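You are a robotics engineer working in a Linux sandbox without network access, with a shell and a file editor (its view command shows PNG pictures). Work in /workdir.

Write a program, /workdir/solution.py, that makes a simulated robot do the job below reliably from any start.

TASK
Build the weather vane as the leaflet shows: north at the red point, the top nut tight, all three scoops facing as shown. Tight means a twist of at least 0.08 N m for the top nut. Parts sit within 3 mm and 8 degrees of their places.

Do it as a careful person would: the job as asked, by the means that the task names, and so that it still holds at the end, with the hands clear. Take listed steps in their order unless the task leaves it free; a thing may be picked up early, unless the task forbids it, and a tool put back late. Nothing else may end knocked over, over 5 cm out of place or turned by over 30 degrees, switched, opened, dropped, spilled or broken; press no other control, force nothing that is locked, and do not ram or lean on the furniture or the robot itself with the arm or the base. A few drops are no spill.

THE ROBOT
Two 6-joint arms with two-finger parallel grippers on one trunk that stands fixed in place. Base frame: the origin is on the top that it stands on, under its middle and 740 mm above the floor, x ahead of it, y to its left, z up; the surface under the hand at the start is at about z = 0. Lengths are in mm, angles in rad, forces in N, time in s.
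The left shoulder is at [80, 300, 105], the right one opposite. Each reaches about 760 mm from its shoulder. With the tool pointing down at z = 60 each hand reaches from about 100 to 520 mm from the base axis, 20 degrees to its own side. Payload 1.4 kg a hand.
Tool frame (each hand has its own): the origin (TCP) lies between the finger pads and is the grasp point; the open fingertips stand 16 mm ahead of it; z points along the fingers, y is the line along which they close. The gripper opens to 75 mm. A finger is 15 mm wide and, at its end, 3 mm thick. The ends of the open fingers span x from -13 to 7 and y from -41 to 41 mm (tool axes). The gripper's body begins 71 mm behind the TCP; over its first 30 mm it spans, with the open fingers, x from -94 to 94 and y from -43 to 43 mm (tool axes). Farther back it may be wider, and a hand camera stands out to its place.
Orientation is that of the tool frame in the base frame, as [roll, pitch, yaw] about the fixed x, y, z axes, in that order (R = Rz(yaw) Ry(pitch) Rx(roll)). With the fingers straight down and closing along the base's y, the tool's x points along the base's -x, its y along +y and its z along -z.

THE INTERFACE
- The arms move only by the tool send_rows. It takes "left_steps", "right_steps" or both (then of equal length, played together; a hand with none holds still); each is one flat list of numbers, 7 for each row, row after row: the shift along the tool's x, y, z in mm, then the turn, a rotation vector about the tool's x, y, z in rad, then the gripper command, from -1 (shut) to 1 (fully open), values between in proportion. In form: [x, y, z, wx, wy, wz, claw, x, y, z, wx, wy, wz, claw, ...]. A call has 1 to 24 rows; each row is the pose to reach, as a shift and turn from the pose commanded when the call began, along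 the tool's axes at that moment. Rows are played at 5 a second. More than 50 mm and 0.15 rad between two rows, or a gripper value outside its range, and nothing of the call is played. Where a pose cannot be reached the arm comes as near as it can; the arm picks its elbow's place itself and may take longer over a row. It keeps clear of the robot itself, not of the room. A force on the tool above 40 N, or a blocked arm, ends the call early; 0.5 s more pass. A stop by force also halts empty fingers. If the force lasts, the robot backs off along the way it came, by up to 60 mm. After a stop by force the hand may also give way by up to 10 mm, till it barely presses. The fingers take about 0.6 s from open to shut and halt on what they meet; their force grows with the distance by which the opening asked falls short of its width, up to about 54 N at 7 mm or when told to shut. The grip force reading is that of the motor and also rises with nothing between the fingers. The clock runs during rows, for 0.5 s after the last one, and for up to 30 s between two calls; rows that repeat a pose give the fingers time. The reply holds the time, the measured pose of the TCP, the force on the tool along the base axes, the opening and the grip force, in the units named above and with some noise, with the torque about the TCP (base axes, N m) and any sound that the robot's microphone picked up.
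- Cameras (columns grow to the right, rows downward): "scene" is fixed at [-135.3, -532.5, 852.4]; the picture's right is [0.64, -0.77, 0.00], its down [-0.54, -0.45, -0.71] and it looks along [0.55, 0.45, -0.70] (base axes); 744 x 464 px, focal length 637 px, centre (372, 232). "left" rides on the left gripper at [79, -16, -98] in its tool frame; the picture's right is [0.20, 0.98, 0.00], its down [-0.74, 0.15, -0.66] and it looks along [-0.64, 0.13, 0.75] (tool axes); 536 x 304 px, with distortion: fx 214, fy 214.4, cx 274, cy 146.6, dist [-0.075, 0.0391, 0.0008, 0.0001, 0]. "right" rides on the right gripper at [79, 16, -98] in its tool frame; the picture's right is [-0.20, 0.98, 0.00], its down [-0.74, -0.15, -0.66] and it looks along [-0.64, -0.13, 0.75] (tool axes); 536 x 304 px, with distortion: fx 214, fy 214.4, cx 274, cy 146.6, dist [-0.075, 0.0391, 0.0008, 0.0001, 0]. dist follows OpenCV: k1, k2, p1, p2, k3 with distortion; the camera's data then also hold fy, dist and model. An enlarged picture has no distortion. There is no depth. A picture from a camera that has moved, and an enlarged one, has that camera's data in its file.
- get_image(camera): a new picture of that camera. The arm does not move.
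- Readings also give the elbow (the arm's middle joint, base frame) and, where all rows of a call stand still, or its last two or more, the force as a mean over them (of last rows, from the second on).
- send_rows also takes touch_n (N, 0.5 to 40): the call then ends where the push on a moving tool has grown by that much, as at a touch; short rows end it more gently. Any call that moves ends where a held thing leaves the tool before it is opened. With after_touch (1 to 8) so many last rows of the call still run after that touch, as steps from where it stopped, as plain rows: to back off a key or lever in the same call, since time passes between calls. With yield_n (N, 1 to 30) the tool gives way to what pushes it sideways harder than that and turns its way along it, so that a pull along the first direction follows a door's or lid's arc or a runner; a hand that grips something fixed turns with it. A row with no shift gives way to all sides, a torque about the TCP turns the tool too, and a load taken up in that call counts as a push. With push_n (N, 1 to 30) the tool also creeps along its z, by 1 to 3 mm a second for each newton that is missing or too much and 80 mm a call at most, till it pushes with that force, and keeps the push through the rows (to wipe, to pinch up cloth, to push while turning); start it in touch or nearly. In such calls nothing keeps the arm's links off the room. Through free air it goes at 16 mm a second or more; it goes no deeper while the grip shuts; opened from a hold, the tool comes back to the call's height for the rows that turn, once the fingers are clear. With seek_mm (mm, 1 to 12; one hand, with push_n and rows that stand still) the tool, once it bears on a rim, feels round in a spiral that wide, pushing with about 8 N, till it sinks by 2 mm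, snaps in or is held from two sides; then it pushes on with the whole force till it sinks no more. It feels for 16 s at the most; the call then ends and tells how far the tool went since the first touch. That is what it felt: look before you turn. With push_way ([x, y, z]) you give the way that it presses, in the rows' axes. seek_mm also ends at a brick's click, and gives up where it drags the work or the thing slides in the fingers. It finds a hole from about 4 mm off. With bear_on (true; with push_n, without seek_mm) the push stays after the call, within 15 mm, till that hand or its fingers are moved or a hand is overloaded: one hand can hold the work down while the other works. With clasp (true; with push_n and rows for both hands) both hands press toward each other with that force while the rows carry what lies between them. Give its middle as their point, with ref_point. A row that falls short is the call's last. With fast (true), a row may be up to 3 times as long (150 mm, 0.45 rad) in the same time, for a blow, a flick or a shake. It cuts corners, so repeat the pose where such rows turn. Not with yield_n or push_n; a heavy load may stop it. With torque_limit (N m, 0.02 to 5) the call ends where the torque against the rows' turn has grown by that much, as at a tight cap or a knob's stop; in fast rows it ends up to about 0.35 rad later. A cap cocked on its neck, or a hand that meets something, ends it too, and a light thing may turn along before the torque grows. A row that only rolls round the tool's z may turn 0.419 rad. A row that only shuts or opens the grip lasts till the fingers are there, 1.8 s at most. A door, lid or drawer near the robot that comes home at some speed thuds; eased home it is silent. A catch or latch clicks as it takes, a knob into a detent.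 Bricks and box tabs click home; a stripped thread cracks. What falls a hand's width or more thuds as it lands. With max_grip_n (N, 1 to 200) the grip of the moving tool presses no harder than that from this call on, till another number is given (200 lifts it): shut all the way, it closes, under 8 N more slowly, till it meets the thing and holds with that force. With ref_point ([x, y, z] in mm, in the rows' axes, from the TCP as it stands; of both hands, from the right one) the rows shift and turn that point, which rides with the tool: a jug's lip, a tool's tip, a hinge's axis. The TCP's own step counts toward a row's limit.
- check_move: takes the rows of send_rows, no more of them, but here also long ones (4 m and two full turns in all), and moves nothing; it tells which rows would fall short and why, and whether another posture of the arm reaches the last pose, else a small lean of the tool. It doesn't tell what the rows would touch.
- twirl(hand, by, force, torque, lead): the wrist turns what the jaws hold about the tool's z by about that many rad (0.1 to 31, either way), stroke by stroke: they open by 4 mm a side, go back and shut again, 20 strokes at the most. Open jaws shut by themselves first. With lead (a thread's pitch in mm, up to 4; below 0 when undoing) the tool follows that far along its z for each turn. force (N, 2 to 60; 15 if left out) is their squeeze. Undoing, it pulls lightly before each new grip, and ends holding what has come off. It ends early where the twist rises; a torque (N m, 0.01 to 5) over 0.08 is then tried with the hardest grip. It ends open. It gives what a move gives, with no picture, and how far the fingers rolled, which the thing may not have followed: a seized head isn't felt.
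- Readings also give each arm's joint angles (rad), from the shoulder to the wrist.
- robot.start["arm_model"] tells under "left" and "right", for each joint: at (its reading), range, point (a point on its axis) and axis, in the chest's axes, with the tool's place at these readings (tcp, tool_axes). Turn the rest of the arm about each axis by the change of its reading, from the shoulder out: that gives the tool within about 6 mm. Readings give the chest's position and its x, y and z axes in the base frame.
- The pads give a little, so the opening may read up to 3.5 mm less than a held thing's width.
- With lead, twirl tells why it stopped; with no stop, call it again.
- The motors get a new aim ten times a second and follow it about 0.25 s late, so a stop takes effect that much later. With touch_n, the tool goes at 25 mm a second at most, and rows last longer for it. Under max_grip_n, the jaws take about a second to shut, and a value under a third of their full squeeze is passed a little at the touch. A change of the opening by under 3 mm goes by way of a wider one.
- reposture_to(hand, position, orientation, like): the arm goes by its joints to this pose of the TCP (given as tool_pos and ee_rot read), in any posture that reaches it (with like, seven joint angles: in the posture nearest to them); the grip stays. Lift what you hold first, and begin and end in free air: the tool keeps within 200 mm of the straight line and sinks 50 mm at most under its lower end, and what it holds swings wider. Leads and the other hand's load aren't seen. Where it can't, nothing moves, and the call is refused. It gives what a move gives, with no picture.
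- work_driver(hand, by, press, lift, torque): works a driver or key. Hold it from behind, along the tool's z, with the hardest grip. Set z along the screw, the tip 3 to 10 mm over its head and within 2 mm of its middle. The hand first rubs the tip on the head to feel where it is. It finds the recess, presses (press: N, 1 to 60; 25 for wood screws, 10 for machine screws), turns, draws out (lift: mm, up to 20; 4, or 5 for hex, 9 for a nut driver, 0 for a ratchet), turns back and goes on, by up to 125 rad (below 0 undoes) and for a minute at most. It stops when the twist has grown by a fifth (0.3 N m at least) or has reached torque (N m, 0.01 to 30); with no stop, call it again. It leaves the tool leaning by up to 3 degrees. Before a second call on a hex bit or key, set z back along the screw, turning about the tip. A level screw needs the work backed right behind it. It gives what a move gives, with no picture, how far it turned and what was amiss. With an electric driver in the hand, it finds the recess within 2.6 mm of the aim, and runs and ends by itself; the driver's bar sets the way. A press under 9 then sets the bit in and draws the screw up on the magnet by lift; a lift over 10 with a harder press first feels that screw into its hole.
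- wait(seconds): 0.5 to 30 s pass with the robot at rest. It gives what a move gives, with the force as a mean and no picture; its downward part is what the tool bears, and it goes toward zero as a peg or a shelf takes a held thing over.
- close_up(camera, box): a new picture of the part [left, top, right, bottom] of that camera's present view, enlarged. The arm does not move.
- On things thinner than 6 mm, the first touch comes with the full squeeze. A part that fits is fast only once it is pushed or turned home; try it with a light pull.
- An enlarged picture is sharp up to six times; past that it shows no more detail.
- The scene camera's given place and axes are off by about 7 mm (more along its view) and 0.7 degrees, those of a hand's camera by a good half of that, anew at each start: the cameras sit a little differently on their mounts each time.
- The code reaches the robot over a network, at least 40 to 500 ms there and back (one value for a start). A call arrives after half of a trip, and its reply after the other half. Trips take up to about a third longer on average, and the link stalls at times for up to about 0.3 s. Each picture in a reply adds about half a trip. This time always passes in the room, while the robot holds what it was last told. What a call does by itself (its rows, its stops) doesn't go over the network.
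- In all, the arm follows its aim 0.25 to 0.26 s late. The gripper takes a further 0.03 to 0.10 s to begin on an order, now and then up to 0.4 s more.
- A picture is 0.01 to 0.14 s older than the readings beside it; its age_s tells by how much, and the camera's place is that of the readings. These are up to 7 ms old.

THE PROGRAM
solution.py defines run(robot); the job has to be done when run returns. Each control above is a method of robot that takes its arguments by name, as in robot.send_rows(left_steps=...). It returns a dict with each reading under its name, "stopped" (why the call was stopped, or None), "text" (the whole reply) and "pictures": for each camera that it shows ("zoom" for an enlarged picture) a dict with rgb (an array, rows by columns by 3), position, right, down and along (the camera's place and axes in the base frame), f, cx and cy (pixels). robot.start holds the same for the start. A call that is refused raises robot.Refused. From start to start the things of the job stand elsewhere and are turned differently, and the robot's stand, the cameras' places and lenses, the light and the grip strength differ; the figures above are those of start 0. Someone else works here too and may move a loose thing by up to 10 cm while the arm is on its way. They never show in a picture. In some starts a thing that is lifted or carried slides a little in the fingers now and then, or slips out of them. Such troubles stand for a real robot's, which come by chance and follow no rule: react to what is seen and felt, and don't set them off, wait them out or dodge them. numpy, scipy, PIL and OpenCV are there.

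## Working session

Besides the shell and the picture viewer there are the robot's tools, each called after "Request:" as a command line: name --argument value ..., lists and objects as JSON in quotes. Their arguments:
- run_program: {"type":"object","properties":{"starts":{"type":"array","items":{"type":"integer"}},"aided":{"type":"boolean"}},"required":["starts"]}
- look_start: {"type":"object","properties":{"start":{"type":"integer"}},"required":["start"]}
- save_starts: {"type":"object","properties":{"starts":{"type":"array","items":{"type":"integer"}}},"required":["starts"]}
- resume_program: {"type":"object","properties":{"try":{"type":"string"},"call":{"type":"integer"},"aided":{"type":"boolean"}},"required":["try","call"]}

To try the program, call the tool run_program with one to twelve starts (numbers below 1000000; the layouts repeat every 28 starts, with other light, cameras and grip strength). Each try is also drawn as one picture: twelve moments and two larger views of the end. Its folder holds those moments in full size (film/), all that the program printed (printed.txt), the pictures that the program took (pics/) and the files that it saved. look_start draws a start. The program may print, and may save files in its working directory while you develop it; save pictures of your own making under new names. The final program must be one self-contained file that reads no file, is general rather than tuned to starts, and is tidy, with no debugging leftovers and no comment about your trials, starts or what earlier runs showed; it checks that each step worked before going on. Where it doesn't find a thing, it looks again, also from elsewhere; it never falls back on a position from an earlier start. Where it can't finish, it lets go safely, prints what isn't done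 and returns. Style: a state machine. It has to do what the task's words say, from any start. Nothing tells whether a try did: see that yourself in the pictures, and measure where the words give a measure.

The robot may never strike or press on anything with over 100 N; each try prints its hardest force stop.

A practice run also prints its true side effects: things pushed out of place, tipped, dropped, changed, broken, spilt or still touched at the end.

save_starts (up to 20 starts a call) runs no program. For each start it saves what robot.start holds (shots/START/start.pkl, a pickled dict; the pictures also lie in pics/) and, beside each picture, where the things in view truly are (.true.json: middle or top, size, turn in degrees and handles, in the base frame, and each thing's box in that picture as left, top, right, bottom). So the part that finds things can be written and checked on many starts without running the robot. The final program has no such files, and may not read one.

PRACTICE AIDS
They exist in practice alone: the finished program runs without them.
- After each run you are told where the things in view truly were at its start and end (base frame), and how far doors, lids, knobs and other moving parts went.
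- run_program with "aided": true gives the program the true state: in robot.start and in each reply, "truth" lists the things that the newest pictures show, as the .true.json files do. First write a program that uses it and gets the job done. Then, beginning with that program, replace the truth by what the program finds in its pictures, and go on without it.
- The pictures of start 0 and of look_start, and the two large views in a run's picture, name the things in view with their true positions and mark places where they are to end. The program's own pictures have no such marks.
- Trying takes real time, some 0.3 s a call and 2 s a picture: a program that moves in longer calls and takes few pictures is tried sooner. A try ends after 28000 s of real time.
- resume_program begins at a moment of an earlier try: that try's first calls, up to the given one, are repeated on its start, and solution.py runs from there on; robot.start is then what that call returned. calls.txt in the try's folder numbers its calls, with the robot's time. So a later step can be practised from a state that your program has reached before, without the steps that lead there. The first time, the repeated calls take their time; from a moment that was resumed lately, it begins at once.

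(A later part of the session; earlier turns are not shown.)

```bash
cd /workdir; cat src/h_cal.py src/i_find.py
```

```text
# ---------------------------------------------------------------- finding the base and calibrating on it

def whitener(info, shift, turn):
    """Turns the misfit of a pose into units of its spread, which is at least shift and turn."""
    spread = np.linalg.inv(info + stiffness(50, 0.5)) + np.linalg.inv(stiffness(shift, turn))
    return np.linalg.cholesky(np.linalg.inv(spread)).T


def sight_fingers(room, arm):
    """Measures where an arm's camera sits by looking at its open fingers."""
    shape = finger_shape(arm.reading('grip_width'))
    view = arm.look(apply(arm.tool, box((-10, 10), 90, (-25, 16))), 20)
    view.pose = arm.mount
    found = fit(shape, np.eye(4), [view], stiffness(3, 0.3 * DEG), (8, 5, 3, 2))
    if found.score > 0.45:
        arm.fingers = inv(arm.mount) @ found.pose, whitener(found.info + stiffness(9, 0.3 * DEG), 0.6, 1)


def fit_base(view, guesses, reach):
    """The base as one view shows it, wherever that puts it."""
    best = Fit(guesses[0])
    for start in slide(BASE, guesses, view, reach, 3, 2.0):
        found = fit(BASE, start.pose, [view], stiffness(15, 4 * DEG), (10, 6, 3, 1.5, 1.2))
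        best = max(best, found, key=lambda f: f.score)
        if best.score > 0.6:
            break
    return best


def redness(view, points):
    colours = view.sample(view.log, view.project(points)[None])[0]
    return float(np.median(colours @ CONTRAST['red']))


def search_base(view):
    """Looks for the base all over the space in front of the robot, and for the red point on it."""
    found = []
    for x, y in itertools.product((230, 330, 430), range(-200, 301, 100)):
        guesses = [upright((x, y, BOARD_TOP), yaw * DEG) for yaw in range(-40, 41, 10)]
        if view.sees(apply(guesses[0], ring(60, DISC_TOP, 8))).all():
            found += slide(BASE, guesses, view, 65, 1, 3.0)
    best = Fit(np.eye(4))
    for start in sorted(found, key=lambda f: -f.score)[:3]:
        sizes = [shifted(start.pose, (start.pose[:3, 3] - view.eye) * share) for share in (-0.06, 0, 0.06)]
        best = max(best, fit_base(view, sizes, 15), key=lambda f: f.score)
    ways = [best.pose @ spin(k * np.pi / 2) for k in range(4)]
    reds = np.array([redness(view, apply(T, box((20, 32), 6, (DISC_TOP, DISC_TOP)))) for T in ways])
    if best.score < 0.42 or reds.max() < np.median(reds) + 0.15:
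        return None
    return Fit(ways[reds.argmax()], best.score, best.info)


def note_base(arm, view, found):
    arm.sightings.append((arm.q, inv(view.pose) @ found.pose, whitener(found.info, 0.3, 0.12 * DEG)))


def calibrate(room, base):
    """Fits the errors of both arms, and the place of the base, to all that the cameras have seen."""
    def misfits(values):
        place, out = upright((*values[:2], BOARD_TOP), values[2]), []
        for arm, scaled in zip(room.arms, values[3:].reshape(2, -1)):
            errors = USUAL_ERRORS + SPREADS * scaled
            camera = arm.camera(errors)
            out.append(scaled)
            if arm.fingers:
                out.append(arm.fingers[1] @ difference(camera @ arm.fingers[0], np.eye(4)))
            if arm.sightings:
                q, seen, weights = (np.array(column) for column in zip(*arm.sightings))
                T = arm.tool_at(q, errors) @ camera @ seen
                turns = Rotation.from_matrix(T[:, :3, :3] @ place[:3, :3].T).as_rotvec()
                out.append(np.einsum('nij,nj->ni', weights, np.c_[T[:, :3, 3] - place[:3, 3], turns]).ravel())
        return np.concatenate(out)

    start = np.concatenate([base[:2, 3], [azimuth(base[:3, 0])]] + [(a.errors - USUAL_ERRORS) / SPREADS for a in room.arms])
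    values = least_squares(misfits, start, loss='soft_l1', f_scale=2, max_nfev=25, ftol=1e-3).x
    for arm, scaled in zip(room.arms, values[3:].reshape(2, -1)):
        arm.errors = USUAL_ERRORS + SPREADS * scaled
    room.set_base(upright((*values[:2], BOARD_TOP), values[2]))


def find_base(room):
    """Raises both arms and looks down from one place after another until the base is found."""
    for arm in room.arms:
        room.park(arm)
        sight_fingers(room, arm)
    room.fixtures.append(Thing('unknown', Block(np.vstack([box((150, 900), 1600, (0, 175)), box((600, 900), 1600, (0, 300))])), np.eye(4)))
    for attempt, y in enumerate((60, 30, 200, -120, 100, 0)):
        arm, middle = room.arms[attempt % 2], np.array([300, y, 30.0])
        eyes, _, elevation, _ = room.around(middle, (340, 420), (45 * DEG, 80 * DEG))
        if room.visit(arm, middle + grid(200, 300), eyes, -elevation, margin=25):
            view = room.screen(arm.look())
            found = search_base(view)
            if found:
                note_base(arm, view, found)
                return calibrate(room, found.pose)
    raise Setback('the base was not found')


def learn_arm(room, arm, count=6):
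    """Looks at the base in postures that differ as much as they can, to learn the arm's errors."""
    tried = [q for q, _, _ in arm.sightings]

    def sameness(q):
        return -np.min([np.linalg.norm((q - old) * [1, 1, 1, 1, 0.8, 0.6], axis=1) for old in tried or [arm.q]], 0)

    for _ in range(2 * count):
        if len(arm.sightings) >= count:
            return
        base = room.base.pose
        points = apply(base, np.vstack([ring(80, DISC_TOP + 1, 12), [[0, 0, MAST_TOP + 1]]]))
        eyes, _, _, distance = room.around(base[:3, 3] + 50 * Z, (210, 330), (20 * DEG, 70 * DEG))
        sure = len(arm.sightings) > 1
        if not room.visit(arm, points, eyes, distance / 400, margin=22 if sure else 29, taste=sameness if sure else None):
            continue
        tried.append(arm.q)
        view = room.screen(arm.look(points, 10 if sure else 30), [room.base])
        turns = (0,) if sure else (-5 * DEG, 0, 5 * DEG)
        sight = base[:3, 3] - view.eye
        guesses = [shifted(turned_about(base, base[:3, 3], unit(sight) * turn), sight * share)
                   for turn in turns for share in ((0,) if sure else (-0.04, 0, 0.04))]
        found = fit_base(view, guesses, 15 if sure else 45)
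        note('base', arm.name, round(found.score, 2), difference(found.pose, base) * [1, 1, 1, 57, 57, 57])
        if found.score > 0.42:
            note_base(arm, view, found)
            calibrate(room, base)
    if len(arm.sightings) < 3:
        raise Setback(f'the {arm.name} camera does not find the base')


# ---------------------------------------------------------------- finding the loose parts

# The colours of the parts against grey, as log(red / green) and log(blue / green).
HUES = {'scoop': (0.62, -0.6), 'nut': (-0.34, 0.48), 'north': (0.75, -0.06), 'south': (-0.26, 0.41),
        'east': (0.2, -0.98), 'west': (-0.43, -0.31)}
NEAREST, FARTHEST, WIDEST = 110.0, 630.0, 600.0


# The ways in which a part may stand or lie: pitch, roll, period and step of its yaw in degrees, and how odd it is.
RESTS = {'scoop': [(-75, 0, 360, 15, 0), (-54, 0, 360, 15, 0), (-105, 0, 360, 15, 0), (0, 0, 360, 15, 0),
                   (90, 0, 360, 15, 0.03), (-40, -70, 360, 20, 0.03), (-40, 70, 360, 20, 0.03)],
         'sleeve': [(0, 0, 1, 1, 0), (90, 0, 180, 7.5, 0)],
         'nut': [(0, 0, 1, 1, 0), (180, 0, 1, 1, 0.04), (90, 0, 360, 20, 0.04)],
         'arrow': [(0, 0, 360, 5, 0), (180, 0, 360, 5, 0.04), (0, 90, 360, 5, 0.04), (0, -90, 360, 5, 0.04)],
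         'wheel': [(0, 0, 120, 5, 0), (180, 0, 120, 5, 0.15)],
         **dict.fromkeys(SIGNS, [(0, 0, 180, 12, 0), (90, 0, 360, 10, 0.02), (55, 0, 360, 15, 0.06),
                                 (0, 90, 360, 12, 0.08), (0, 180, 180, 12, 0.1)])}
# The ways in which a part is laid down, likewise.
STEADY = {'scoop': [(-75, 0, 360, 30, 0)], 'sleeve': [(0, 0, 360, 45, 0), (180, 0, 360, 45, 0), (90, 0, 360, 30, 1.5)],
          'nut': [(0, 0, 360, 30, 0), (180, 0, 360, 45, 1.5), (90, 0, 360, 45, 2.5)],
          'arrow': [(0, 0, 360, 20, 0), (180, 0, 360, 30, 1.5)], 'wheel': [(0, 0, 360, 20, 0)],
          **dict.fromkeys(SIGNS, [(90, 0, 360, 30, 0), (-90, 0, 360, 30, 0)])}


@functools.cache
def turns_of(rest):
    pitch, roll, period, step, _ = rest
    return [rot(Z * yaw * DEG) @ rot(Y * pitch * DEG) @ rot(X * roll * DEG) for yaw in np.arange(0, period, step)]


def laid(shape, turn, place):
    """The pose of a shape, so turned, that has its middle above a place and its lowest point level with it."""
    corners = np.vstack(shape.corners) @ turn.T
    return pose(place - np.r_[(turn @ shape.middle)[:2], corners[:, 2].min()], turn)


def hue_match(view, kind):
    """Which pixels have a part's colour."""
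    if kind not in view.layers:
        chroma = view.log[..., ::2] - view.log[..., 1:2]
        plain = np.abs(chroma).max(2) < 0.25
        chroma = chroma - (np.median(chroma[plain], 0) if plain.mean() > 0.1 else 0)
        hue = np.array(HUES[kind])
        along = chroma @ hue / (hue @ hue)
        view.layers[kind] = (along > 0.5) & (np.abs(chroma @ [-hue[1], hue[0]]) / (hue @ hue) < 0.33 * along)
    return view.layers[kind]


def silhouette(view, shape, T):
    mask = np.zeros(view.known.shape, np.uint8)
    for corners in shape.corners:
        pixels = np.clip(view.project(apply(T, corners)), -5000, 5000).round().astype(np.int32)
        cv2.fillConvexPoly(mask, cv2.convexHull(pixels), 1)
    return mask > 0


def colour_share(view, kind, T):
    """How much of what is in sight of a part, at this pose, has its colour."""
    points = apply(T, SHAPES[kind].core)
    pixels = view.project(points[view.sees(points)]).round().astype(int)
    if not len(pixels):
        return 0.0
    if kind in HUES:
        return float(hue_match(view, kind)[pixels[:, 1], pixels[:, 0]].mean())
    colours = view.log[pixels[:, 1], pixels[:, 0]]
    lightness = colours.mean(1) - np.median(view.log)
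    return float(np.mean((np.ptp(colours, axis=1) < 0.35) & (lightness < -0.2 if kind == 'arrow' else lightness > -0.7)))


def overflow(view, kind, T):
    """How much of the part's colour lies just outside its outline at this pose."""
    if kind not in HUES:
        return 0.0
    outside = cv2.distanceTransform((~silhouette(view, SHAPES[kind], T)).astype(np.uint8), cv2.DIST_L2, 3)
    outside *= (T[:3, 3] - view.eye) @ view.pose[:3, 2] / view.f
    rim = (outside > 1.5) & (outside < 5) & ~view.known
    return float(hue_match(view, kind)[rim].mean()) if rim.any() else 0.0


def mask_known(room, view, things, rest=False):
    """Marks the pixels that show these things; with rest, also those that show the arms or lie beyond the table."""
    width, height = view.size
    pixels = np.stack(np.meshgrid(np.arange(1, width, 3), np.arange(1, height, 3)), -1)
    points = view.on_level(pixels.reshape(-1, 2), BOARD_TOP)
    known = np.zeros(len(points), bool)
    if rest:
        known |= (points[:, 0] < NEAREST - 40) | (points[:, 0] > FARTHEST + 40)
        known |= np.abs(points[:, 1] - room.board.pose[1, 3]) > WIDEST + 30
        known |= behind_balls(view.balls + [0, 0, 0, 2.5], view.eye, points)
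    for thing in things:
        back = inv(thing.pose)
        known |= thing.shape.hides(apply(back, view.eye), apply(back, points), 3)
    known = cv2.morphologyEx(known.reshape(pixels.shape[:2]).astype(np.uint8), cv2.MORPH_CLOSE, np.ones((3, 3)))
    view.known |= cv2.dilate(cv2.resize(known, (width, height), interpolation=cv2.INTER_NEAREST), np.ones((5, 5))) > 0
    view.layers = {}


def coloured_leads(view, kind):
    """Places where a patch of a part's colour lies."""
    patches = cv2.morphologyEx((hue_match(view, kind) & ~view.known).astype(np.uint8), cv2.MORPH_CLOSE, np.ones((5, 5)))
    _, _, stats, middles = cv2.connectedComponentsWithStats(patches)
    places = view.on_level(middles[1:], 28)
    areas = stats[1:, cv2.CC_STAT_AREA] * ((places - view.eye) @ view.pose[:3, 2] / view.f) ** 2
    return [places[i] for i in np.argsort(-areas) if 110 < areas[i] < 6000][:4]


def plain_leads(room, view, kind, fallen):
    """Places where the outline of a part without colour suits the edges that nothing else explains."""
    edges = np.max([view.edges(1.0, 0, sector) for sector in range(0, 8, 2)], 0) > 0.45
    points = view.on_level(np.argwhere(edges)[:, ::-1], 20)
    local = np.abs(apply(inv(room.board.pose), points) - room.board.shape.middle) - room.board.shape.half
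    points = points[(np.abs(local[:, :2].max(1)) > 10) & (np.linalg.norm(points - view.eye, axis=1) < 600)]
    cells, counts = np.unique(np.round(points[:, :2] / 80), axis=0, return_counts=True)
    found, shape = [], SHAPES[kind]
    turns = [turn for rest in RESTS[kind] if fallen or not rest[4] for turn in turns_of(rest)]
    for cell in 80 * cells[np.argsort(-counts)[:min(8, np.sum(counts > 25))]]:
        place = np.r_[cell, room.floor(np.r_[cell, 0])]
        found += slide(shape, [laid(shape, turn, place) for turn in turns], view, 52, 1, 2.0, True)
    places = []
    for lead in sorted(found, key=lambda f: -f.score):
        place = apply(lead.pose, shape.middle)
        if lead.score > 0.33 and all(norm(place - other) > 25 for other in places):
            places.append(place)
    return places[:2]


def in_rack(room, T):
    """Whether a part stands upright in a slot of the racks."""
    return T[2, 2] > 0.96 and abs(apply(inv(room.racks.pose), T[:3, 3])[0] - RACK_X) < 11 and \
        room.racks.shape.gap(apply(inv(room.racks.pose), np.r_[T[:2, 3], BOARD_TOP + RACK_TOP][None]), 10)[0] < 2


def at_rest(room, shape, T, eye):
    """T moved along the line of sight until the part lies on what is under it, and what that tells of its pose."""
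    standing = shape is SHAPES['scoop'] and T[2, 2] > 0.9
    if standing:
        T = pose(T[:3, 3], swing(T[:3, 2], Z) @ T[:3, :3])
    sight, plugged = unit(apply(T, shape.middle) - eye), in_rack(room, T)
    for _ in range(2):
        corners = apply(T, np.vstack(shape.corners))
        T = shifted(T, sight * (corners[:, 2] - room.floor(corners) - RACK_FLOOR * plugged).min() / max(-sight[2], 0.3))
    propped = np.ptp([room.floor(corners + 8 * way) for way in (X, -X, Y, -Y)]) > 0
    propped |= min(t.shape.gap(apply(inv(t.pose), corners), 10).min() for t in (room.racks, room.base)) < 8
    height, tilt = (2.5, 3) if plugged or standing else (6, 8) if propped else (1.5, 1.5)
    if shape is SHAPES['scoop'] and not standing:
        height, tilt = max(height, 2.5), 20
    return T, stiffness((8, 8, height), np.array([tilt, tilt, 15]) * DEG)


def stem_seen(view, T):
    """From 1 where a scoop's stem shows at this pose, by 0 where it would be hidden, to -1 where it is lacking."""
    points = apply(T, np.linspace([STEM_BACK, 0, STEM_END + 1], [STEM_BACK, 0, -20], 18))
    aside = np.linalg.norm(np.cross(unit(points - view.eye), T[:3, 3] - view.eye), axis=1) > 21
    pixels = view.project(points[aside & view.sees(points)]).round().astype(int)
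    return float(np.sum(2 * hue_match(view, 'scoop')[pixels[:, 1], pixels[:, 0]] - 1) / len(points))


def overlap(room, shape, T):
    """How much of a part, at this pose, would be inside the racks, the base or another part."""
    points = apply(T, shape.skin[::9])
    points = points[points[:, 2] > BOARD_TOP + RACK_TOP] if in_rack(room, T) else points
    solids = [t for t in room.obstacles() if isinstance(t.shape, Shape) and t.shape is not SHAPES['scoop']]
    return float(np.mean(np.min([Block.gap(t.shape, apply(inv(t.pose), points), 0) for t in solids], 0) < -2))


def identify(room, view, kind, place, reach):
    """The best fit of a part, in whatever way it lies, near a place in a view."""
    shape, fits = SHAPES[kind], []

    def attempt(start, oddness, tries):
        anchor, prior = at_rest(room, shape, start, view.eye)
        found = best_fit(shape, [anchor], [view], prior, tries=tries, reaches=(5, 3, 1.5, 1))
        found.info = found.info + prior
        merit = found.score * min(1, found.share / 0.45) + (0.3 * stem_seen(view, found.pose) if kind == 'scoop' else 0)
        merit -= oddness + 0.6 * overflow(view, kind, found.pose) + overlap(room, shape, found.pose)
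        fits.append((merit - 0.01 * abs(difference(found.pose, anchor)[2]), oddness, found))
        fits.sort(key=lambda entry: -entry[0])

    for rest in RESTS[kind]:
        starts = [laid(shape, turn, np.r_[place[:2], room.floor(place)]) for turn in turns_of(rest)]
        middle = apply(starts[0], shape.middle)
        starts = [shifted(T, view.on_level(view.project(place), middle[2]) - middle) for T in starts]
        for start in slide(shape, starts, view, reach, 2 if rest[4] else 3, 1.5, True):
            attempt(start.pose, rest[4], 0 if rest[4] else 2)
    if not fits:
        return Fit(np.eye(4))
    if kind == 'scoop':
        for T in [found.pose for _, _, found in fits[:3]]:
            spins = [T @ pose(turn=rot(X * spin * DEG)) for spin in range(0, 360, 5)]
            shown = np.array([stem_seen(view, P) for P in spins])
            attempt(spins[np.argmax(shown + (np.roll(shown, 1) + np.roll(shown, -1)) / 2)], 0, 3)
    attempt(fits[0][2].pose, fits[0][1], 10)
    return fits[0][2]


def follow_lead(room, arm, thing, place, reach):
    """Enlarges the picture round a place, and takes the thing to be there if that bears it out."""
    size = 2 * norm(thing.shape.half) + reach
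    thing.pose = None
    view = room.screen(arm.look(place + box(size, size, 1.6 * thing.shape.half[2]), 0))
    mask_known(room, view, [t for t in room.obstacles() if t in room.things])
    found = identify(room, view, thing.kind, place, reach)
    show('lead ' + thing.kind, view, [(thing.shape, found.pose)], found, upright(place))
    clear = found.score > 0.36 if thing.kind in HUES else found.score > 0.45 and found.least > 0.33
    if (clear and found.share > 0.33 and colour_share(view, thing.kind, found.pose) > 0.55
            and overflow(view, thing.kind, found.pose) < 0.17 and overlap(room, thing.shape, found.pose) < 0.15):
        thing.note(found)
    return thing.pose is not None


def search_picture(room, arm, fallen):
    """Takes a picture and follows up all that may be a missing part in it."""
    view = room.screen(arm.look())
    show('survey', view, [])
    mask_known(room, view, room.obstacles(but=[room.board, room.racks]), True)
    for kind in (*HUES, 'arrow', 'wheel', 'sleeve'):
        if kind == 'arrow':
            mask_known(room, view, [room.racks])
        for thing in [t for t in room.things if t.kind == kind and t.pose is None]:
            leads = coloured_leads(view, kind) if kind in HUES else plain_leads(room, view, kind, fallen)
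            if not any(follow_lead(room, arm, thing, place, 28) for place in leads):
                break
            mask_known(room, view, [thing])
    return view


def survey(room, wanted, fallen, near=None):
    """Looks over the whole table, beginning near a place, until the wanted things are found."""
    ys = room.board.pose[1, 3] + np.linspace(30 - WIDEST, WIDEST - 30, 24)
    unseen = np.array([(x, y, 25) for x in np.linspace(NEAREST + 20, FARTHEST - 30, 10) for y in ys])
    unseen = unseen[room.gaps(unseen[:, None], np.zeros(1), room.obstacles(but=[room.board, room.racks])) > 12]
    for _ in range(12):
        if not len(unseen) or all(thing.pose is not None for thing in wanted):
            return
        close = np.linalg.norm(unseen[:, None] - unseen, axis=2) < 190
        best = close.sum(1).argmax() if near is None else np.linalg.norm(unseen - near, axis=1).argmin()
        patch, middle, near = unseen[close[best]], unseen[best], None
        arm = room.arms[int(middle[1] + room.random.uniform(-60, 60) < 0)]
        if not room.is_parked(room.other(arm)):
            room.park(room.other(arm))
        eyes, _, elevation, distance = room.around(patch.mean(0), (260, 400), (45 * DEG, 85 * DEG))
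        costs = np.abs(distance - 340) / 300 + np.abs(elevation - 65 * DEG) + room.random.uniform(0, 0.3, len(eyes))
        done = np.linalg.norm(unseen - middle, axis=1) < 60
        if room.visit(arm, patch, eyes, costs, margin=22):
            view = search_picture(room, arm, fallen)
            rays = unseen - view.eye
            done |= view.sees(unseen, 25) & (np.linalg.norm(rays, axis=1) < 520) & (unit(rays)[:, 2] < -0.6)
        unseen = unseen[~done]


def inspect(room, thing):
    """Looks at a loose part from close by; if it is not there, it counts as missing."""
    centre, size = thing.centre, norm(thing.shape.half)
    points = thinned(thing.corners, 12) + 3 * Z
    for arm in sorted(room.arms, key=lambda a: norm(centre[:2] - [60, 300 * a.side])):
        eyes, _, elevation, distance = room.around(centre, (150 + size / 2, 300), (30 * DEG, 80 * DEG))
        flat = np.abs(unit(eyes - centre) @ thing.pose[:3, 0]) < 0.4
        costs = distance / 200 + np.abs(elevation - 55 * DEG) + flat * (thing.kind in (*SIGNS, 'scoop'))
        if room.visit(arm, points, eyes, costs, margin=18, subject=[thing]):
            return follow_lead(room, arm, thing, centre, 24)
    return True
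```

```bash
cd /workdir; cat src/j_grip.py src/k_work.py
```

```text
# ---------------------------------------------------------------- choosing a grip

BACK_OFF = 48.0


@functools.cache
def grip_table(kind):
    """Tool poses in a part's frame that grip it, with the part's width between the pads and a cost."""
    rows = []

    def add(turn, point, width, cost, depths):
        for depth, extra in depths:
            rows.append((pose(point, turn) @ pose((np.interp(depth, (6, 14), (3, 0)), 0, -depth)), width, cost + extra))

    def lean_turn(heading, lean):
        return leaning((0, 0, 0), heading * DEG, lean * DEG)[:3, :3]

    if kind in SIGNS:
        for heading, lean in itertools.product((90, 270), range(-90, 91, 10)):
            add(lean_turn(heading, lean), (0, 0, 33), 5, abs(lean - 10) / 90, ((6, 0), (11, 0.3)))
        for heading, lean in itertools.product((0, 180), range(-100, 101, 10)):
            add(lean_turn(heading, lean), (0, 0, 31), 34, 1.2 + abs(lean) / 200, ((7, 0), (11, 0.2), (13, 0.5)))
    elif kind == 'scoop':
        for twist, lean, flip in itertools.product(range(-75, 76, 15), range(-180, 180, 15), (0, 180)):
            turn = rot(X * twist * DEG) @ lean_turn(180, lean) @ rot(Z * flip * DEG)
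            cost = abs(twist) / 70 + 0.3 * bool(flip) + abs(lean - 55) / 200
            add(turn, (-1.5, 0, 0), 40, cost, ((6, 0), (10, 0.4), (12.5, 1.2)))
        for heading, lean, height in itertools.product(range(0, 360, 90), range(-180, 180, 15), (-27, -31)):
            add(lean_turn(heading, lean), (STEM_BACK, 0, height), 6.4, 1.5, ((10, 0), (13.5, 0.3)))
    else:
        width, heights, ideal = {'sleeve': (18, ((55, 0), (44, 0.4)), 45),
                                 'arrow': (19, ((33, 0), (27, 0.3)), 35),
                                 'wheel': (24, ((13, 0), (15.5, 0.3), (18, 0.7)), 30),
                                 'nut': (26, ((11, 0), (15, 0.1)), 35)}[kind]
        for heading, lean, (height, cost) in itertools.product(range(0, 360, 15), range(-60, 121, 10), heights):
            add(lean_turn(heading, lean), (0, 0, height), width, cost + abs(lean - ideal) / 80, ((6, 0), (10.5, 0.3)))
    poses, widths, costs = (np.array(column) for column in zip(*rows))
    good = np.ones(len(poses), bool)
    for width in np.unique(widths):
        for spare, back in ((3, 0), (14, 0), (14, 12), (14, 25)):
            balls, some = hand_balls(0, width + spare), good & (widths == width)
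            centres = (balls[:, :3] - back * Z) @ poses[some, :3, :3].transpose(0, 2, 1) + poses[some, None, :3, 3]
            good[some] = (SHAPES[kind].gap(centres, balls[:, 3] + 1) - balls[:, 3]).min(1) > 0.8
    return poses[good], widths[good], costs[good]


def raised_by(T, heights):
    """Poses (..., 4, 4) moved up by each of the heights, which make a new last axis."""
    return T[..., None, :, :] + np.array([pose(Z * height) - np.eye(4) for height in heights])


def backed_by(T, distances):
    return T[..., None, :, :] @ np.array([pose(-Z * distance) for distance in distances])


def strain(q, grace=0.0):
    """The cost of a row of postures (..., n, 6): none where all joints are well inside their ranges."""
    spare = comfort(q).min(-1)
    return np.where(spare > -grace, 1.5 * np.maximum(1 - spare / 0.22, 0) ** 2 + 0.1 * np.abs(q[..., 0, 4]), np.inf)


def squeeze(gap, least):
    """The cost of passing an obstacle at this distance."""
    return float(1.5 * max(1 - (gap - least) / 8, 0) ** 2) if gap > least else np.inf


class Goal:
    """Poses that will do for a part, their costs, and how far above them its way down begins.

    turns tell for each pose how far the wheel has to be turned first.
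    """

    def __init__(self, poses, rise, costs=0.0, turns=0.0):
        self.poses, self.rise = np.array(poses), rise
        self.costs, self.turns = np.zeros(len(self.poses)) + costs, np.zeros(len(self.poses)) + turns


class Plan:
    """Which arm takes a part by which grip, how much wider it opens, and to which pose of a goal it goes."""

    def __init__(self, arm, start, grip, width, spare, goal, choice, cost):
        self.arm, self.start, self.grip, self.width, self.spare, self.cost = arm, start, grip, width, spare, cost
        self.seat, self.rise, self.turn = goal.poses[choice], goal.rise, goal.turns[choice]


class Planner:
    """Finds grips by which a part can be taken from where it is and be set where it is to go."""

    def __init__(self, room, thing):
        self.room, self.thing = room, thing
        self.grips, self.widths, self.costs = grip_table(thing.kind)
        self.obstacles = room.obstacles(but=[thing])

    @staticmethod
    def taking(arm, tools):
        return arm.joints(np.concatenate([backed_by(tools, (0, 12, 28, BACK_OFF)), raised_by(tools, (20,))], -3))

    def roomy(self, arm, start, some):
        """Those of some grips that leave room for the hand, by a quick and rough test."""
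        keep = np.ones(len(some), bool)
        for width in np.unique(self.widths[some]):
            balls, alike = hand_balls(arm.side, width + 8), self.widths[some] == width
            balls, tools = np.vstack([balls[:-45:3], balls[-45:]]), start @ self.grips[some[alike]]
            centres = balls[:, :3] @ tools[:, :3, :3].transpose(0, 2, 1) + tools[:, None, :3, 3]
            keep[alike] = self.room.gaps(centres, balls[:, 3], self.obstacles, 2) > 1
        return some[keep]

    def room_to_take(self, arm, q, width):
        """The cost of the room round the open fingers, and how much wider than the part they open."""
        best = np.inf, 0
        for spare, extra in ((24, 0), (14, 0.3), (8, 0.9)):
            gap = self.room.clearance(arm, q, hand_balls(arm.side, width + spare), self.obstacles, 10)
            best = min(best, (extra + squeeze(gap.min(), 1.0), spare))
            if best[0] <= extra + 0.3:
                break
        return best

    def room_to_set(self, arm, grip, width, goal, choice, grace=0.0):
        """The cost of the room round the hand on its way down to a pose of the goal and back."""
        tool, heights = goal.poses[choice] @ grip, np.linspace(0, goal.rise, int(goal.rise / 30) + 2)
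        q = arm.joints(np.concatenate([backed_by(tool, (0, 15, 35)), raised_by(tool, heights[1:])]))
        if comfort(q).min() <= -grace:
            return np.inf
        move, rotor = self.room.about_mast(goal.turns[choice]), self.room.rotor()
        obstacles = [thing.moved(move) if thing in rotor else thing for thing in self.obstacles]
        return squeeze(self.room.clearance(arm, q, hand_balls(arm.side, width + 9), obstacles, 10).min(), 1.0 - 30 * grace)

    @staticmethod
    def reach(arm, grips, goal, grace=0.0):
        """The cost of the arm's postures at a goal, for each grip and each of its poses."""
        ends = arm.joints(raised_by(goal.poses[None] @ grips[:, None], (0, goal.rise)))
        return goal.costs + strain(ends, grace) + 0.15 * np.nan_to_num(np.abs(ends[..., 0, 5]))

    def plan(self, start, goal, effort=500):
        """The cheapest plan from a start pose to a goal, or None."""
        pairs, postures = [], {}
        for arm in self.room.arms:
            postures[arm.side] = self.taking(arm, start @ self.grips)
            costs = self.costs + strain(postures[arm.side])
            some = self.roomy(arm, start, np.nonzero(np.isfinite(costs))[0])
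            total = costs[some, None] + self.reach(arm, self.grips[some], goal)
            pairs += [(total[i, k], arm.side, some[i], k) for i, k in zip(*np.nonzero(np.isfinite(total)))]
        best, taken, checks = None, {}, 0
        for cost, side, i, k in sorted(pairs):
            if checks > effort or (best and best.cost <= cost + 0.1):
                break
            arm = self.room.arms[side < 0]
            if (side, i) not in taken:
                taken[side, i], checks = self.room_to_take(arm, postures[side][i], self.widths[i]), checks + 1
            cost += taken[side, i][0]
            if cost < (best.cost - 0.1 if best else np.inf):
                cost, checks = cost + self.room_to_set(arm, self.grips[i], self.widths[i], goal, k), checks + 1
                if cost < (best.cost if best else np.inf):
                    best = Plan(arm, start, self.grips[i], self.widths[i], taken[side, i][1], goal, k, cost)
        return best

    def plan_held(self, arm, goal, grace=0.04):
        """The cheapest plan for the part as it now lies in the hand, or None."""
        grip, width, best = inv(arm.grip), arm.reading('grip_width') + 1.5, None
        costs = self.reach(arm, grip[None], goal, grace)[0]
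        for k in np.argsort(costs)[:60]:
            if costs[k] >= (best.cost - 0.1 if best else np.inf):
                break
            cost = costs[k] + self.room_to_set(arm, grip, width, goal, k, grace)
            if cost < (best.cost if best else np.inf):
                best = Plan(arm, self.thing.pose, grip, width, 9, goal, k, cost)
        return best


# ---------------------------------------------------------------- where the parts go

SIGN_TURNS = {'north': 0, 'west': 1, 'south': 2, 'east': 3}
STACK = {'sleeve': DISC_TOP, 'arrow': DISC_TOP + 65, 'wheel': DISC_TOP + 110, 'nut': SHOULDER + 1}
SLEEVE_FLIP = pose(65 * Z, rot(X * np.pi))
SCOOP_SEATS = [spin(k * 2 * np.pi / 3) @ upright((WHEEL_RING, -STEM_BACK, WHEEL_SOCKET_FLOOR - STEM_END), np.pi / 2)
               for k in range(3)]


def goal_of(room, kind, turning=None):
    """Where a part is to go; a scoop may count on a turn of the wheel at the cost turning."""
    base = room.base.pose
    if kind in SIGNS:
        seat = base @ spin(SIGN_TURNS[kind] * np.pi / 2) @ pose((SOCKET_RING, 0, DISC_TOP))
        return Goal([seat, seat @ spin(np.pi)], 24)
    if kind in STACK:
        return Goal([base @ upright(STACK[kind] * Z, yaw * DEG) for yaw in range(0, 360, 10)], MAST_TOP - STACK[kind] + 12)
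    seats = [room.part('wheel').pose @ seat for seat in SCOOP_SEATS]
    seats = [seat for seat in seats if all(norm(seat[:3, 3] - thing.pose[:3, 3]) > 30 for thing in room.rotor())]
    turns = np.zeros(1) if turning is None else np.arange(-180, 180, 10) * DEG
    poses = [room.about_mast(turn) @ seat for seat in seats for turn in turns]
    turns = np.tile(turns, len(seats))
    return Goal(poses, WHEEL_SOCKET_TOP - WHEEL_SOCKET_FLOOR + 14, (turns != 0) * (turning or 0) + 0.15 * np.abs(turns), turns)


def resting_places(room, thing, count=7):
    """Poses in which a part lies still, on the spots with the most room round them."""
    shape, radius = thing.shape, norm(thing.shape.half)
    spots = np.array([(x, y, 0.0) for x in range(180, 500, 20) for y in range(-400, 401, 20)])
    spots[:, 2] = room.floor(spots)
    level = np.ptp(room.floor(spots[:, None] + ring(radius + 12, 0, 12)), axis=1) == 0
    obstacles = room.obstacles(but=[thing, room.board])
    gaps = np.min([t.shape.gap(apply(inv(t.pose), spots + 10 * Z), 200) for t in obstacles], 0) - radius
    costs = np.where(level & (gaps > 15), np.maximum(1 - gaps / 70, 0) + np.linalg.norm(spots - [300, 0, 0], axis=1) / 900, np.inf)
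    poses, prices = [], []
    for _ in range(count):
        i = costs.argmin()
        if np.isfinite(costs[i]):
            for rest in STEADY[thing.kind]:
                poses += [laid(shape, turn, spots[i]) for turn in turns_of(rest)]
                prices += [costs[i] + rest[4]] * len(turns_of(rest))
            costs[np.linalg.norm(spots - spots[i], axis=1) < 90] = np.inf
    if not poses:
        raise Setback(f'no free spot to lay the {thing.kind} on')
    return Goal(poses, 25, prices)


def any_way_down(arm, places):
    """The same spots, for a part that is laid down with the hand turned much as it is."""
    shape = arm.held.shape
    corners = [apply(T, np.vstack(shape.corners)) for T in places.poses]
    spots = thinned(np.array([np.r_[apply(T, shape.middle)[:2], c[:, 2].min()] for T, c in zip(places.poses, corners)]), 20)
    turns = [leaning((0, 0, 0), heading * DEG, lean * DEG)[:3, :3] @ arm.grip[:3, :3]
             for heading in range(-90, 91, 30) for lean in (0, 25, 50)]
    return Goal([laid(shape, turn, spot) for spot in spots for turn in turns], places.rise)


def plan_relay(planner, start, goal):
    """A plan that lays a part down so that a second grip can take it to its goal."""
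    room = planner.room
    places = resting_places(room, planner.thing)
    onward = np.full(len(places.poses), np.inf)
    for arm in room.arms:
        ends = planner.costs + planner.reach(arm, planner.grips, goal).min(1)
        grips, ends = planner.grips[np.isfinite(ends)], ends[np.isfinite(ends)]
        for i, T in enumerate(places.poses if len(grips) else []):
            tools = T @ grips
            high = (tools[:, 2, :3] @ BODY_BALLS[:, :3].T - BODY_BALLS[:, 3]).min(1) + tools[:, 2, 3] > room.floor(T[:3, 3]) + 3
            onward[i] = min(onward[i], np.min((ends + strain(planner.taking(arm, tools)))[high], initial=np.inf))
    places.costs += onward
    for _ in range(5):
        plan = planner.plan(start, places)
        if plan is None or planner.plan(plan.seat, goal, 200):
            return plan
        places.costs[[norm(difference(T, plan.seat) / [1, 1, 1, 0.02, 0.02, 0.02]) < 40 for T in places.poses]] = np.inf
    return None


# ---------------------------------------------------------------- close looks

def anchor(room, view, target):
    """Corrects the pose of a view by the edges of a thing whose place is known."""
    found = fit(target.shape, target.pose, [room.screen(view, [target])], stiffness(1.0, 0.15 * DEG), (3, 2, 1.2, 0.8))
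    show('anchor', view, [(target.shape, found.pose)], found, target.pose)
    if found.score > 0.3:
        view.pose = target.pose @ inv(found.pose) @ view.pose


def look_at(room, arm, thing):
    """Where a loose part is, by a look from the hand that is about to take it; None if it is gone."""
    view = room.screen(arm.look(thing.corners, 16), [thing])
    starts = [thing.pose] + [start.pose for start in slide(thing.shape, [thing.pose], view, 10, 1, 0.7)]
    found = best_fit(thing.shape, starts, [view], thing.info, tries=12)
    show('look ' + thing.kind, view, [(thing.shape, found.pose)], found, thing.pose)
    there = found.score > 0.33 and colour_share(view, thing.kind, found.pose) > 0.5
    return found.pose if there else None


def fit_held(room, arm, views):
    """Finds how the held part lies between the pads. Returns whether the views show it."""
    if arm.empty:
        raise Setback(f'the {arm.held.kind} has slipped out')
    thing, tool = arm.held, arm.tool
    thing.pose, axes = tool @ arm.grip, np.kron(np.eye(2), tool[:3, :3])
    views = [room.screen(view, [thing]) for view in views]
    rock = 4 * DEG if thing.kind == 'scoop' else 0.7 * DEG
    good = 0.5 if thing.kind == 'scoop' else 0.62

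    def prior(shift, turn):
        return axes @ stiffness([shift, 1.0, shift], [rock, turn, rock]) @ axes.T

    sight = unit(thing.centre - views[-1].eye)
    starts = [shifted(thing.pose, depth * sight) for depth in (0, -3.5, 3.5, -7, 7)]
    found = best_fit(thing.shape, starts, views, prior(2, 3 * DEG), tries=16, good=good + 0.08, reaches=(3, 2, 1.2, 0.8))
    if found.score < good:
        wide, slips = prior(7, 15 * DEG), itertools.product((-7, 0, 7), (-7, 0, 7), range(-30, 31, 10))
        starts = [tool @ pose((x, 0, z + 6), rot(Y * pitch * DEG)) @ pose(-6 * Z) @ arm.grip for x, z, pitch in slips]
        rough = sorted((fit(thing.shape, T, views, wide, (4, 2), 70, thing.pose) for T in starts), key=lambda f: -f.score)
        slid = best_fit(thing.shape, [f.pose for f in rough[:4]], views, wide, thing.pose, 10, good + 0.08, (3, 2, 1.2, 0.8))
        found = slid if slid.score > found.score + 0.05 else found
    for view in views:
        show('held ' + thing.kind, view, [(thing.shape, found.pose)], found, thing.pose)
    if found.score > 0.3:
        arm.grip, thing.pose = inv(tool) @ found.pose, found.pose
    return found.score > 0.3


def read_wheel(room, views, span=60):
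    """Finds how far the wheel has turned, within span degrees or whole thirds of a turn. Returns whether it is seen."""
    wheel, rotor = room.part('wheel'), room.rotor()
    views = [room.screen(view, rotor) for view in views]
    starts = [wheel.pose @ spin(yaw * DEG) for yaw in range(-span, span + 1, 3)]
    prior = stiffness(1.5 if len(views) == 1 else 0.6, np.array([0.8, 0.8, 4]) * DEG)
    fits = [fit(wheel.shape, start.pose, views, prior, (3, 2, 1.2), anchor=pose(wheel.pose[:3, 3], start.pose[:3, :3]))
            for start in slide(wheel.shape, starts, views[0], 4, 3, 0.8)]
    found = max(fits, key=lambda f: f.score, default=Fit(wheel.pose))
    for view in views:
        show('wheel', view, [(wheel.shape, found.pose)], found, wheel.pose)
    if found.score < 0.33:
        return False

    def match(turn):
        places = [room.about_mast(turn) @ thing.pose for thing in rotor if thing is not wheel]
        return sum(colour_share(views[0], 'scoop', T) for T in places) - 0.1 * abs(turn)

    turn = difference(found.pose, wheel.pose)[5]
    turn_rotor(room, max((turn + third * 2 * np.pi / 3 for third in ((-1, 0, 1) if span == 60 else (0,))), key=match))
    return True


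def turn_rotor(room, turn):
    for thing in room.rotor():
        thing.pose = room.about_mast(turn) @ thing.pose


def find_wheel(room):
    """Looks at the wheel on the mast from above, to see how it is turned."""
    wheel = room.part('wheel')
    points = apply(wheel.pose, np.vstack([ring(74, 18, 12), ring(40, 8, 6)]))
    for attempt in range(4):
        eyes, _, elevation, distance = room.around(points.mean(0), (190, 330), (25 * DEG, 75 * DEG))
        costs = distance / 400 - elevation + attempt * room.random.uniform(0, 0.5, len(eyes))
        arm = room.arms[(attempt + 1) % 2]
        if room.visit(arm, points, eyes, costs, subject=room.rotor()) and read_wheel(room, [arm.look(points)]):
            return
    raise Setback('the wheel is not seen on the mast')


def measure(room, arm, lookers, target, points):
    """Finds where the held part is against the target, by pictures that show both."""
    views = [looker.look(points) for looker in lookers]
    if target.kind == 'wheel':
        read_wheel(room, views, 6)
    for view in views:
        anchor(room, view, target)
    if not fit_held(room, arm, views):
        raise Setback(f'the {arm.held.kind} is not seen in the hand')


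def side_view(room, arm, postures, points):
    """Sends the second arm to where it sees the points across the first one's line of sight. Returns who can look."""
    helper, middle = room.other(arm), points.mean(0)
    own = azimuth((arm.tool_at(postures[0]) @ arm.camera())[:3, 3] - middle)
    busy = arm.body(postures, hand_balls(arm.side, arm.reading('grip_width') + 4))
    for distances in ((150, 330), (250, 480)):
        eyes, bearing, elevation, distance = room.around(middle, distances, (5 * DEG, 50 * DEG))
        costs = 1.5 * np.cos(bearing - own) ** 2 + distance / 400 + np.abs(elevation - 20 * DEG)
        if room.visit(helper, points, eyes, costs, busy, 18):
            return [helper, arm]
    return [arm]


def sight_fitted(room, arm, thing):
    """A fit of a part that has been let go at its place, by a picture from where an arm is; None if it is not seen."""
    target = room.part('wheel') if thing.kind == 'scoop' else room.base
    points = np.vstack([thing.corners, apply(thing.pose, box(50, 50, (-20, 0)))])
    if thing.kind in ('scoop', 'wheel'):
        points = np.vstack([points, room.part('wheel').corners])
    if arm.blind(apply(inv(arm.tool @ arm.camera()), thing.corners)).mean() > 0.6:
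        return None
    view = arm.look(points)
    if thing.kind in ('scoop', 'wheel') and not read_wheel(room, [view]):
        return None
    anchor(room, view, target)
    room.screen(view, [thing])
    turns = range(-180, 180, 4) if thing.kind == 'arrow' else (0,)
    starts = [start.pose for start in slide(thing.shape, [thing.pose @ spin(turn * DEG) for turn in turns], view, 3, 1)]
    if not starts:
        return None
    seat = pose(thing.pose[:3, 3], starts[0][:3, :3])
    prior = stiffness((1, 1, 4), np.array([2, 2, 3]) * DEG)
    found = best_fit(thing.shape, [shifted(seat, h * Z) for h in (0, 4, 8, 12)], [view], prior, tries=8, good=0.6)
    show('check ' + thing.kind, view, [(thing.shape, found.pose)], found, seat)
    if found.score < 0.36 or found.share < 0.25 or colour_share(view, thing.kind, found.pose) < 0.5:
        return None
    if thing.kind == 'arrow':
        thing.pose = seat
    return found


def visit_fitted(room, thing, attempt):
    """Takes an arm to a fresh view of a part on the vane. Returns the arm, or None."""
    arms = sorted(room.arms, key=lambda a: norm(thing.centre[:2] - [60, 300 * a.side]))
    for arm in arms[::-1] if attempt % 2 else arms:
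        eyes, _, elevation, distance = room.around(thing.centre, (170, 340), (12 * DEG, 55 * DEG))
        facing = np.abs(unit(eyes - thing.centre) @ thing.pose[:3, 0]) * (thing.kind in SIGNS)
        costs = distance / 300 + np.abs(elevation - 30 * DEG) - 0.6 * facing + room.random.uniform(0, 0.4, len(eyes))
        if room.visit(arm, thinned(thing.corners, 10), eyes, costs, subject=[thing]):
            return arm
    return None
```

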